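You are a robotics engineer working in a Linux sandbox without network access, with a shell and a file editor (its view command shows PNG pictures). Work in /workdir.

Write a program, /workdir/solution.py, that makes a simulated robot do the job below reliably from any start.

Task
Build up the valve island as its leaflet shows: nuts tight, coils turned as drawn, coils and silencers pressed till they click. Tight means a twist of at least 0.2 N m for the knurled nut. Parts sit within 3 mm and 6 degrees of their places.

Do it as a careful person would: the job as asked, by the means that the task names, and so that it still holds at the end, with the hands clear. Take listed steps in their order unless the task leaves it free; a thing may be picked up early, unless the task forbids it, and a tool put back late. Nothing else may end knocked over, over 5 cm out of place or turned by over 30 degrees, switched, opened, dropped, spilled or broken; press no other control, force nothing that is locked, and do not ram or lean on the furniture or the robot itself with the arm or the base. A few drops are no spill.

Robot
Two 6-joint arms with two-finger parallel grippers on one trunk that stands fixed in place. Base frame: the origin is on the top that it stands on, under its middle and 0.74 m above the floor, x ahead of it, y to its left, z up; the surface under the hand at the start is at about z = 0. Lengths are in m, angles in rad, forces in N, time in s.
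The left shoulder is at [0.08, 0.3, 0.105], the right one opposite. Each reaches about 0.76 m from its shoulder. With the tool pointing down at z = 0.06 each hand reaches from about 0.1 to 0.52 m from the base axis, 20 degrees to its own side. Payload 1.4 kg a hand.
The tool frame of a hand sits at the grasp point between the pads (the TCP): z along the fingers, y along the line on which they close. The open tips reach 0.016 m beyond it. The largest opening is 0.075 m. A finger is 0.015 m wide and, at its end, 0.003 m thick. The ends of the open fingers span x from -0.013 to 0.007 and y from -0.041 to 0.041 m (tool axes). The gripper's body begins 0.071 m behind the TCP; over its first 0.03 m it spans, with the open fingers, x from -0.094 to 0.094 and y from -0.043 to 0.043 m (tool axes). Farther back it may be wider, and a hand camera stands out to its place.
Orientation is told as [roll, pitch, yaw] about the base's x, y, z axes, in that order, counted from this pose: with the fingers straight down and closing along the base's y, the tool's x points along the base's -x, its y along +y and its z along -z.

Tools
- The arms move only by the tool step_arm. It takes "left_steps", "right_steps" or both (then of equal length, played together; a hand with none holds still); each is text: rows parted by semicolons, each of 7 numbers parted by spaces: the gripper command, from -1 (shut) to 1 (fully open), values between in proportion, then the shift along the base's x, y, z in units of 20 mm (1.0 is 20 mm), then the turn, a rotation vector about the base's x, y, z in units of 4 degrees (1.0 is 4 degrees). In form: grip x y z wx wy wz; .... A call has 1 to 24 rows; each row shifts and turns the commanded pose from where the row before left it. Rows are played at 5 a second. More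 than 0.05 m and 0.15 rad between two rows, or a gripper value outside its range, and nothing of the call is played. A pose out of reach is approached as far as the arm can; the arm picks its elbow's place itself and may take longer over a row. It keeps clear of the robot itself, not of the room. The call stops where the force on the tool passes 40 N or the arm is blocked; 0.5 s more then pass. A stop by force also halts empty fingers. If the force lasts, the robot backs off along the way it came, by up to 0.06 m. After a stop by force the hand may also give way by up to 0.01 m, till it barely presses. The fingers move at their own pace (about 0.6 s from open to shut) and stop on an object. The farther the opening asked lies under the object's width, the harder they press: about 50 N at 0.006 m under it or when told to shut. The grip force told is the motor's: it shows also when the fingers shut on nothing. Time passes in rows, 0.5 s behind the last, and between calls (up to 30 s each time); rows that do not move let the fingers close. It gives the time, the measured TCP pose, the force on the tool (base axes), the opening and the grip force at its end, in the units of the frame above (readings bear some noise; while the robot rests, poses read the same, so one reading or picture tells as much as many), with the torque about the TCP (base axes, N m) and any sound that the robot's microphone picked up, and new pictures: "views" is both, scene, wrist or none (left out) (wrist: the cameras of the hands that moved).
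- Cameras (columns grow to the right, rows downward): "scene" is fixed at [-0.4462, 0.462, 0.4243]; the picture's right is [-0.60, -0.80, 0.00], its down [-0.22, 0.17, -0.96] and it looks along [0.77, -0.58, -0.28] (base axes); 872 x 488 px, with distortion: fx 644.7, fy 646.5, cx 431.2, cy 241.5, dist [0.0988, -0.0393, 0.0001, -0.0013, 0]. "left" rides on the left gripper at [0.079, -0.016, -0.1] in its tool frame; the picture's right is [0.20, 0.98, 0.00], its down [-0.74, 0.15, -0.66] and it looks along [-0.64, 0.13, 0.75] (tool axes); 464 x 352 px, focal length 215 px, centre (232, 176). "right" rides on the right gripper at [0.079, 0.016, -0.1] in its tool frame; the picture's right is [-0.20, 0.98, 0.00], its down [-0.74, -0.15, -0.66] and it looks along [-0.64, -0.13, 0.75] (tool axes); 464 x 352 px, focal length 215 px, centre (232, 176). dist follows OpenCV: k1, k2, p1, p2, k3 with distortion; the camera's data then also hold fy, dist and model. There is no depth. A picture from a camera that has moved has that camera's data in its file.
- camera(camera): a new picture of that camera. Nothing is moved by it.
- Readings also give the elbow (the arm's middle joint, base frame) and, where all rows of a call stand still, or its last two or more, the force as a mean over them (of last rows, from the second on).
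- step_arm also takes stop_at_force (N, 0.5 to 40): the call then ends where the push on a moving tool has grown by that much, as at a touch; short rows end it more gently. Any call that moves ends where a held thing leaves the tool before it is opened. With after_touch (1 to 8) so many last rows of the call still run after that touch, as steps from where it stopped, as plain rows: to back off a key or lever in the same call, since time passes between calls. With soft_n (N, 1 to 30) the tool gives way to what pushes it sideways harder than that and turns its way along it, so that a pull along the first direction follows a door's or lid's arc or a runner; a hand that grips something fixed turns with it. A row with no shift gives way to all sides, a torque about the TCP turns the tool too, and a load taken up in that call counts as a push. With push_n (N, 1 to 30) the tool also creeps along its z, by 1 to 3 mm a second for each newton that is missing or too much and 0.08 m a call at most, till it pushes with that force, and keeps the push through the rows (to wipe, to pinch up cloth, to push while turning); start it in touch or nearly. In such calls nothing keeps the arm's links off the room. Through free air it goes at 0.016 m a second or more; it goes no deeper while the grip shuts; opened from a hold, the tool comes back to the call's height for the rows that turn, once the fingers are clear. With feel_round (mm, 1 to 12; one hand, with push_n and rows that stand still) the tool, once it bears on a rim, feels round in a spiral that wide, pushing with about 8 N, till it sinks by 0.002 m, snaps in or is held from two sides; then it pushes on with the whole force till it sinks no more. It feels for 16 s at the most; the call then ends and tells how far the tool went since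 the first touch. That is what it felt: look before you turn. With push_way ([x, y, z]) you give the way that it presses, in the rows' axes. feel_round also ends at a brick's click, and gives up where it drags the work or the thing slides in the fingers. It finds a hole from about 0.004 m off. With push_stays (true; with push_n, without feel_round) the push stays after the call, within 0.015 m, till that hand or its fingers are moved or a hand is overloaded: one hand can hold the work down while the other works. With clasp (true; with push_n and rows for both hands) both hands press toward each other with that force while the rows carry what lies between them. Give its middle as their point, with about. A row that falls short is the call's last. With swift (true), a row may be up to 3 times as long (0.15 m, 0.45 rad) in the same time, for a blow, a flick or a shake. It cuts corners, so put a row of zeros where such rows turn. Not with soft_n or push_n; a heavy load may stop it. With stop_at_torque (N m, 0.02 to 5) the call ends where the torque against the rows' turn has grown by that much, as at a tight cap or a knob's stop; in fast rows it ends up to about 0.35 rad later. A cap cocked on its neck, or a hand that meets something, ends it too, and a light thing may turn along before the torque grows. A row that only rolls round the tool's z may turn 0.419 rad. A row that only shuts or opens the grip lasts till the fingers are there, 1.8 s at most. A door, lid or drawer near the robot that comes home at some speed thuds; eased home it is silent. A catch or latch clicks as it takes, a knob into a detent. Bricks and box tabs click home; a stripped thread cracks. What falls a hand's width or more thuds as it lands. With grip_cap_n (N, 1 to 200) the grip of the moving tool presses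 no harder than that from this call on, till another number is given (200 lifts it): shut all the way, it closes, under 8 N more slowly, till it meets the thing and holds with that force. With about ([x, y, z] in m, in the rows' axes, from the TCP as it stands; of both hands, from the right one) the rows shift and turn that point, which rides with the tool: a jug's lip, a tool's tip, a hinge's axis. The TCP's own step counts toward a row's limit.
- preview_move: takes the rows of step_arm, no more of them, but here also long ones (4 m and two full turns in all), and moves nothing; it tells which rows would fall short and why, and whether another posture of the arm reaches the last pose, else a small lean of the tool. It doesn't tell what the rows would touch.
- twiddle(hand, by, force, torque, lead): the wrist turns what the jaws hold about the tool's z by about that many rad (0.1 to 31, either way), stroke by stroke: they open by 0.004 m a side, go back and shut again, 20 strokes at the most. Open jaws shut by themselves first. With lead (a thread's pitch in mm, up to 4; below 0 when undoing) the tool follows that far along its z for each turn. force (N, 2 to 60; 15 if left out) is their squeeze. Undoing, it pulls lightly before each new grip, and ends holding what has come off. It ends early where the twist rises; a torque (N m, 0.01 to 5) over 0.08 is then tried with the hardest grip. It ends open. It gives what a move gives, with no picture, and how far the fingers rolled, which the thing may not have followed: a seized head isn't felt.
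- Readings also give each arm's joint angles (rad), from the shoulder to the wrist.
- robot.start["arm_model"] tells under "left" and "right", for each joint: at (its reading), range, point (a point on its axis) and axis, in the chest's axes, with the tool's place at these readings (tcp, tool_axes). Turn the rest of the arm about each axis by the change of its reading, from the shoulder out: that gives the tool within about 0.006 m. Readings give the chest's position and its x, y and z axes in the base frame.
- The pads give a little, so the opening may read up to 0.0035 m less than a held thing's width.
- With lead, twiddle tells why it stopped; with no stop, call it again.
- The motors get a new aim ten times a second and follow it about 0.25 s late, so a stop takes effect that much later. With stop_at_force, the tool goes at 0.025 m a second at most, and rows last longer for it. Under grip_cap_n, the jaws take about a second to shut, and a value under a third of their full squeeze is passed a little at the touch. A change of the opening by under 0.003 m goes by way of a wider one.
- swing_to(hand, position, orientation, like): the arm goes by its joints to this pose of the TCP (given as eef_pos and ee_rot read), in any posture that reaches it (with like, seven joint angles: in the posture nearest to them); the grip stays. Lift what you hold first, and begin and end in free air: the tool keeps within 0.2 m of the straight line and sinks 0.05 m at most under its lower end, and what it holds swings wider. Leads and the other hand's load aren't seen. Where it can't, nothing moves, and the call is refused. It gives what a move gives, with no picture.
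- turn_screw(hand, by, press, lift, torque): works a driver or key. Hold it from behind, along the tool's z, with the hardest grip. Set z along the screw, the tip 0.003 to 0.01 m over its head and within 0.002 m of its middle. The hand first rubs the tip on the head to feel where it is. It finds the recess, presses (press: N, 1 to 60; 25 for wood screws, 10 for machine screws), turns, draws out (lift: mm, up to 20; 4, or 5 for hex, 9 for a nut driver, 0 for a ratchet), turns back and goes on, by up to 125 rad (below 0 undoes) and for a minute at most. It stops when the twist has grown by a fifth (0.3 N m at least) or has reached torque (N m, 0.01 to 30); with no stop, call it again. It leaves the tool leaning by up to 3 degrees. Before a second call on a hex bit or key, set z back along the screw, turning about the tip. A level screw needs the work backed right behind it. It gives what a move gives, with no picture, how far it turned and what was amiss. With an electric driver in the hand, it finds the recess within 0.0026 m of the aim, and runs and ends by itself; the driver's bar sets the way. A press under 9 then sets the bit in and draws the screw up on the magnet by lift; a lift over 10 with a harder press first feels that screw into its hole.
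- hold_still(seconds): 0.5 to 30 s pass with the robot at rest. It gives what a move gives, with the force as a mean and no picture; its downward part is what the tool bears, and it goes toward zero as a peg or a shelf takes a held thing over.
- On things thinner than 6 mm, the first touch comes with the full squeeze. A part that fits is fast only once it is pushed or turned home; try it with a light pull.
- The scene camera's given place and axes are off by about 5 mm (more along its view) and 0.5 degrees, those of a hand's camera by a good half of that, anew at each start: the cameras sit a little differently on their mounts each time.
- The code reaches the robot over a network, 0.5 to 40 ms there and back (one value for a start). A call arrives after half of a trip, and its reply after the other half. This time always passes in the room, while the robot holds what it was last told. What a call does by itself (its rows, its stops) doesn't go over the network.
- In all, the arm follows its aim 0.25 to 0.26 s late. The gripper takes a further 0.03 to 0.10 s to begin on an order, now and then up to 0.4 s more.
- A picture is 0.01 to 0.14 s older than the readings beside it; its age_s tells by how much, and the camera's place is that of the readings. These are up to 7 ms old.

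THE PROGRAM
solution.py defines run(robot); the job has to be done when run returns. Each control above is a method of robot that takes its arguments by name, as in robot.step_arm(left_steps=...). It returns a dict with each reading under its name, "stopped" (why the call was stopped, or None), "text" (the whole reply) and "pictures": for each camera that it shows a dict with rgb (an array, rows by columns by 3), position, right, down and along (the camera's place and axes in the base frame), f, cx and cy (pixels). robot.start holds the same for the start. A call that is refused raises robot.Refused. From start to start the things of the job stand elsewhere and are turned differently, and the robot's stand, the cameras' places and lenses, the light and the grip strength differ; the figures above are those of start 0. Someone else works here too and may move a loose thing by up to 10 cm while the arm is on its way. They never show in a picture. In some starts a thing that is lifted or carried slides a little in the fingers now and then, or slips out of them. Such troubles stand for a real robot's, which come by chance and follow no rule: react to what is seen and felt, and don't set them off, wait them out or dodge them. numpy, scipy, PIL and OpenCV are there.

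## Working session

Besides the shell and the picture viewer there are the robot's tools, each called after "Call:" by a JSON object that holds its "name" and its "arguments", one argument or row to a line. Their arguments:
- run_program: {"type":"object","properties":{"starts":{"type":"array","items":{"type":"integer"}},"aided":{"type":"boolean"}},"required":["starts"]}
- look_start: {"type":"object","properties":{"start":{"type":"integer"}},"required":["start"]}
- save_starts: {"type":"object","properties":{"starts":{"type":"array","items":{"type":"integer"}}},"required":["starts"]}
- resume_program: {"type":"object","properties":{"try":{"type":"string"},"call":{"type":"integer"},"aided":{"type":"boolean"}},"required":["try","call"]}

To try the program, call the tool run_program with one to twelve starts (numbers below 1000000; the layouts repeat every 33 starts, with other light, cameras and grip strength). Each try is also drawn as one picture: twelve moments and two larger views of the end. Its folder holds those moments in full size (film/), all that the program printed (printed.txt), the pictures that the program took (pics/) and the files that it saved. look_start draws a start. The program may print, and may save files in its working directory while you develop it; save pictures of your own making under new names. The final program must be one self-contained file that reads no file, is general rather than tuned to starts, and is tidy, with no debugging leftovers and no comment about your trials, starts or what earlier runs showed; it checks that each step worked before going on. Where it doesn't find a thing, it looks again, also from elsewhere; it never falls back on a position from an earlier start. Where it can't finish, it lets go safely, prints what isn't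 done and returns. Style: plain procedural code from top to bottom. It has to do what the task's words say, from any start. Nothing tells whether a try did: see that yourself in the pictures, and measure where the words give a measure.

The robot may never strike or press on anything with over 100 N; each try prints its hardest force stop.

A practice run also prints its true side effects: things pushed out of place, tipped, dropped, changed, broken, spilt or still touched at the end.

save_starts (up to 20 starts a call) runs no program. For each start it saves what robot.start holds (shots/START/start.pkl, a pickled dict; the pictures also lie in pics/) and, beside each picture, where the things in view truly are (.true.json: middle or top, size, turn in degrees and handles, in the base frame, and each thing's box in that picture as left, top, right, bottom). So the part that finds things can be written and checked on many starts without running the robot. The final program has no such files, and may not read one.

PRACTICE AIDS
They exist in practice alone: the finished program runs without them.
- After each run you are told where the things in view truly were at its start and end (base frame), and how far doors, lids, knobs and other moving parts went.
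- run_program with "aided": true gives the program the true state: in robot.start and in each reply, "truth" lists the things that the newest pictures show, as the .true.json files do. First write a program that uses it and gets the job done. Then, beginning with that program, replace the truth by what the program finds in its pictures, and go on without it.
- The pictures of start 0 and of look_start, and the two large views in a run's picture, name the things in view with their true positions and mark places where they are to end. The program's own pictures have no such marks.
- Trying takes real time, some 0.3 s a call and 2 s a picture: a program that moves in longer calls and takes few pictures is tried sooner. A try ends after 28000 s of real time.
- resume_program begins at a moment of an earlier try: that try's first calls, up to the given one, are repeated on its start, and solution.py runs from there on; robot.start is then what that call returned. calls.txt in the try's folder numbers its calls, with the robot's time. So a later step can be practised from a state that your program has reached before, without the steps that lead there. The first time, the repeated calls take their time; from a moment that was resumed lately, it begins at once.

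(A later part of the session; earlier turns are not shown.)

View /tmp/a.png

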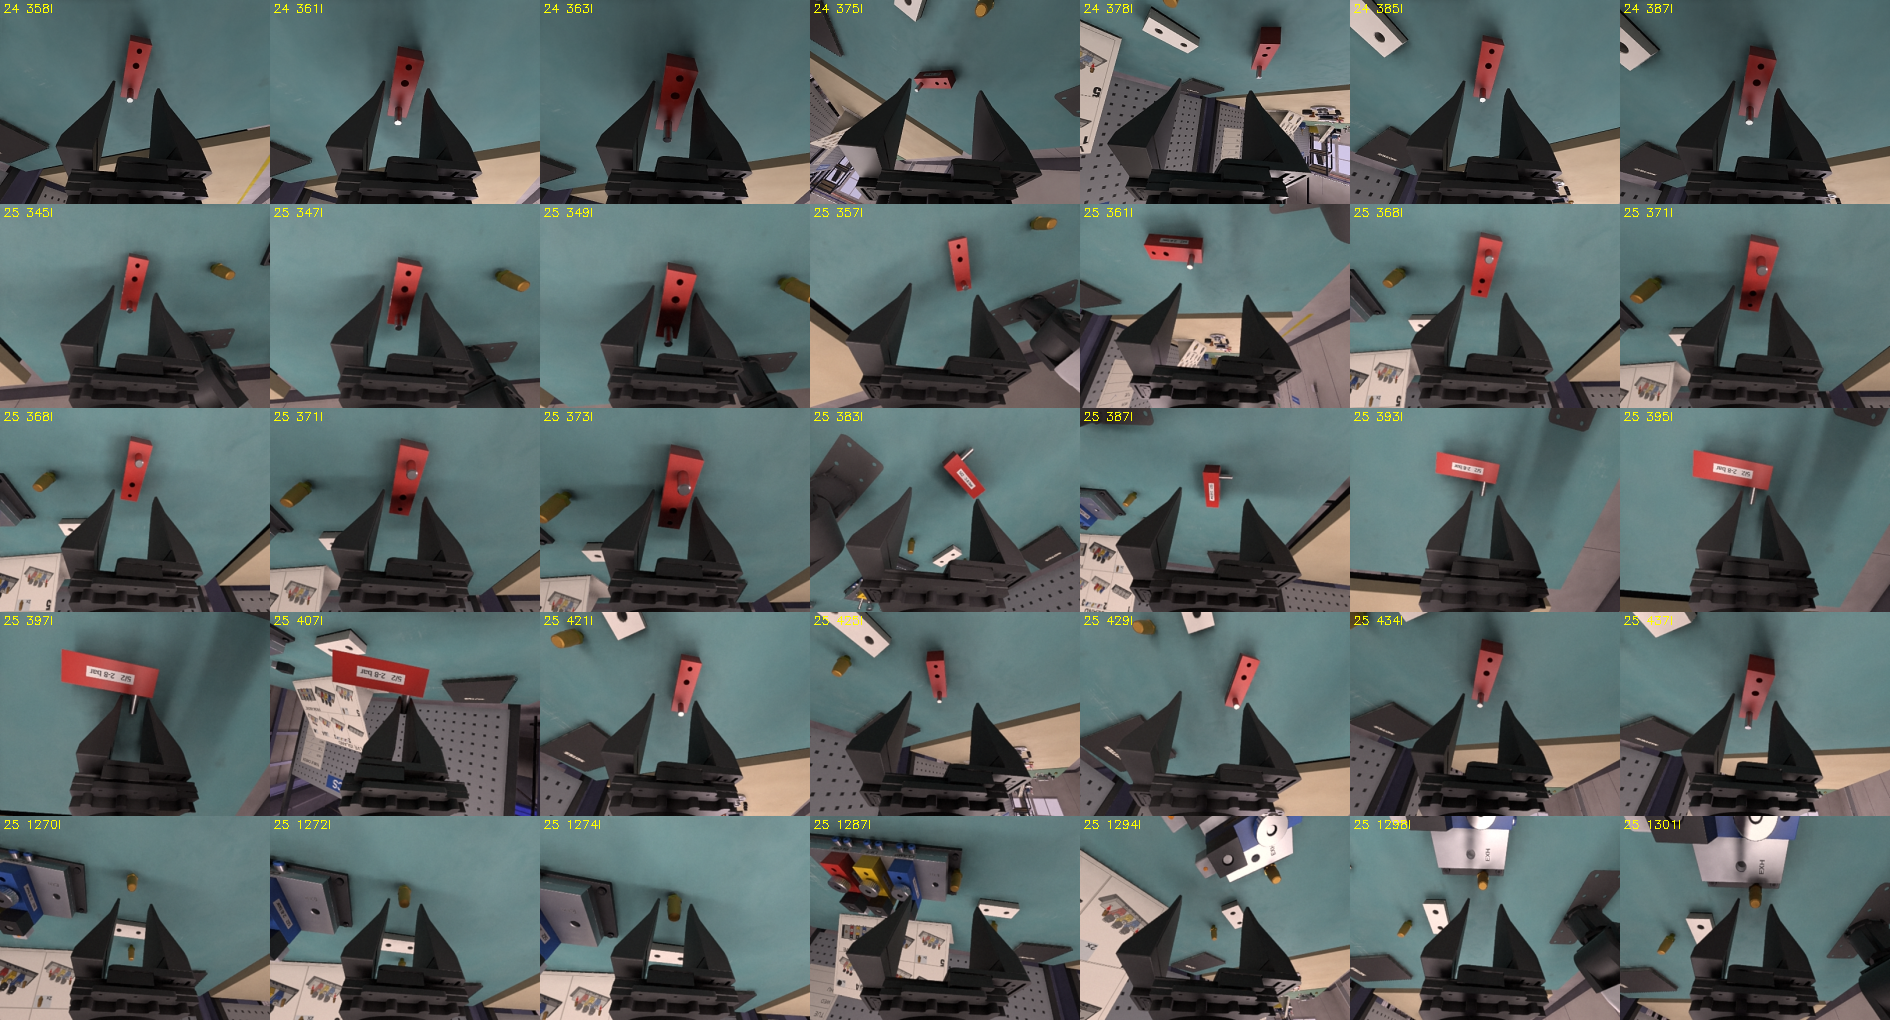

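View /tmp/b.png

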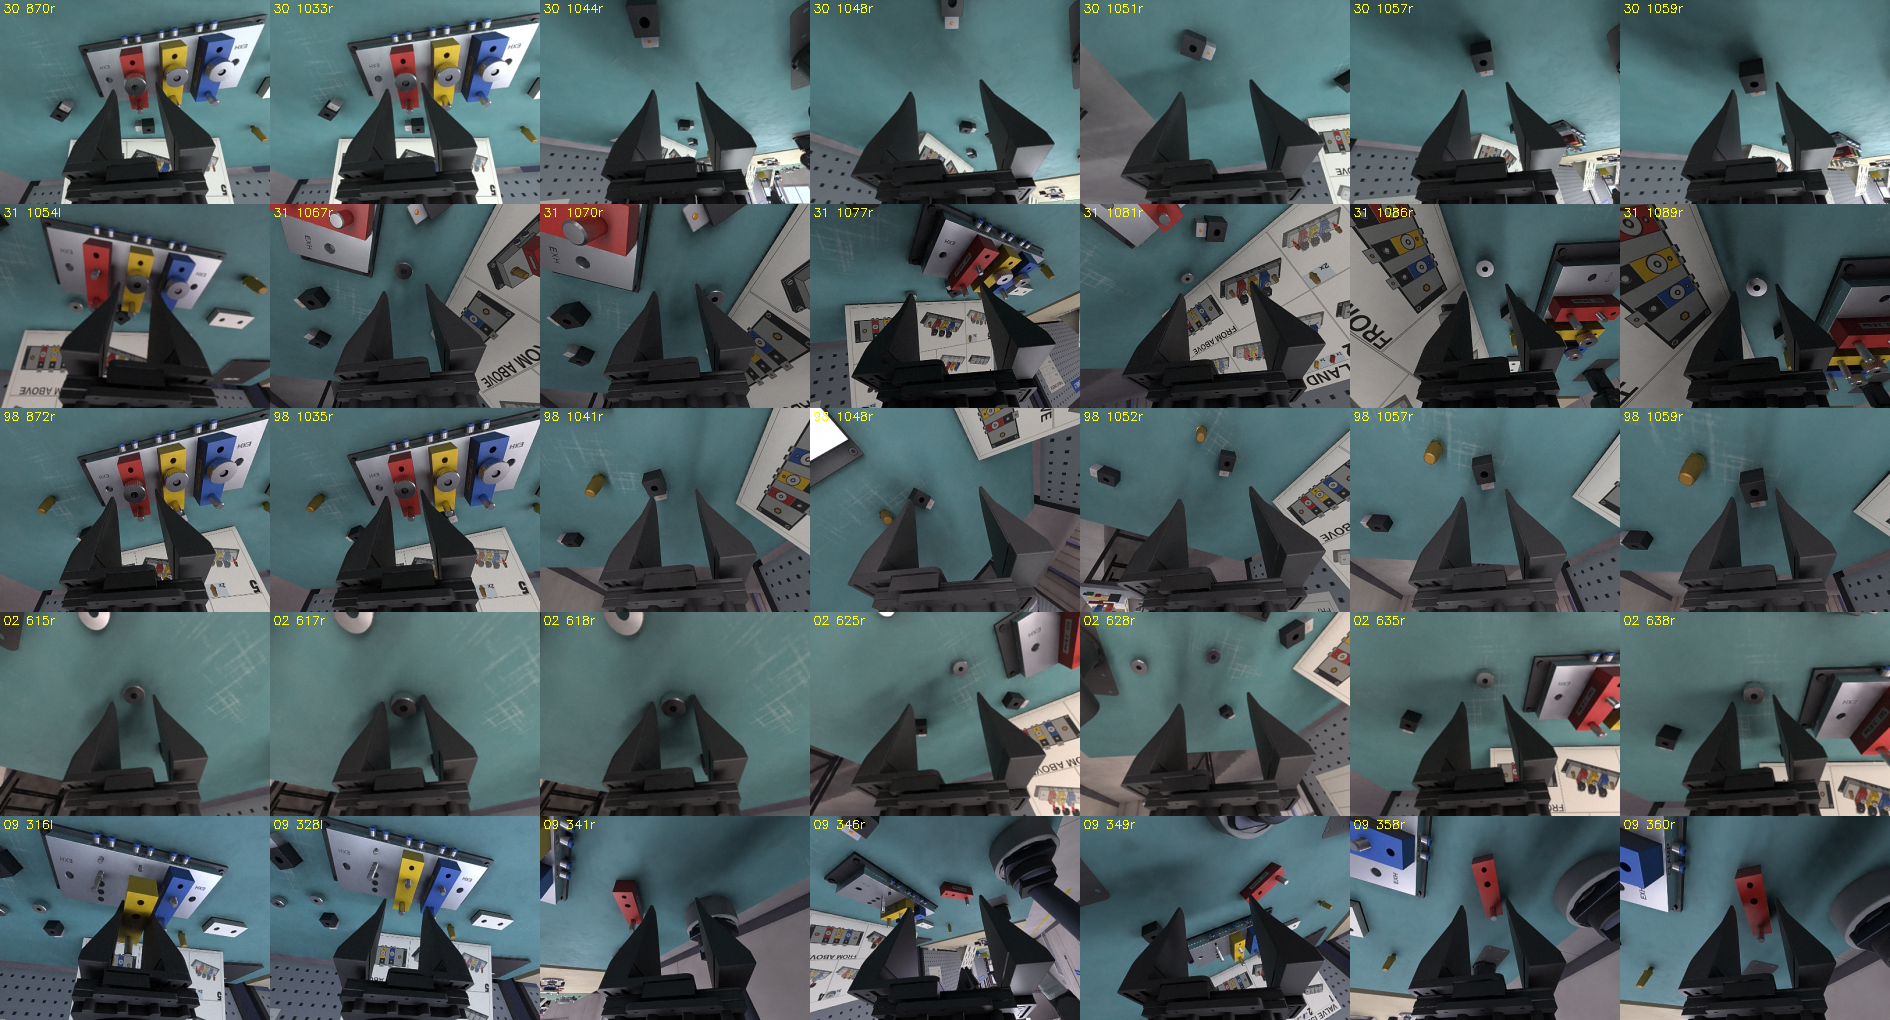

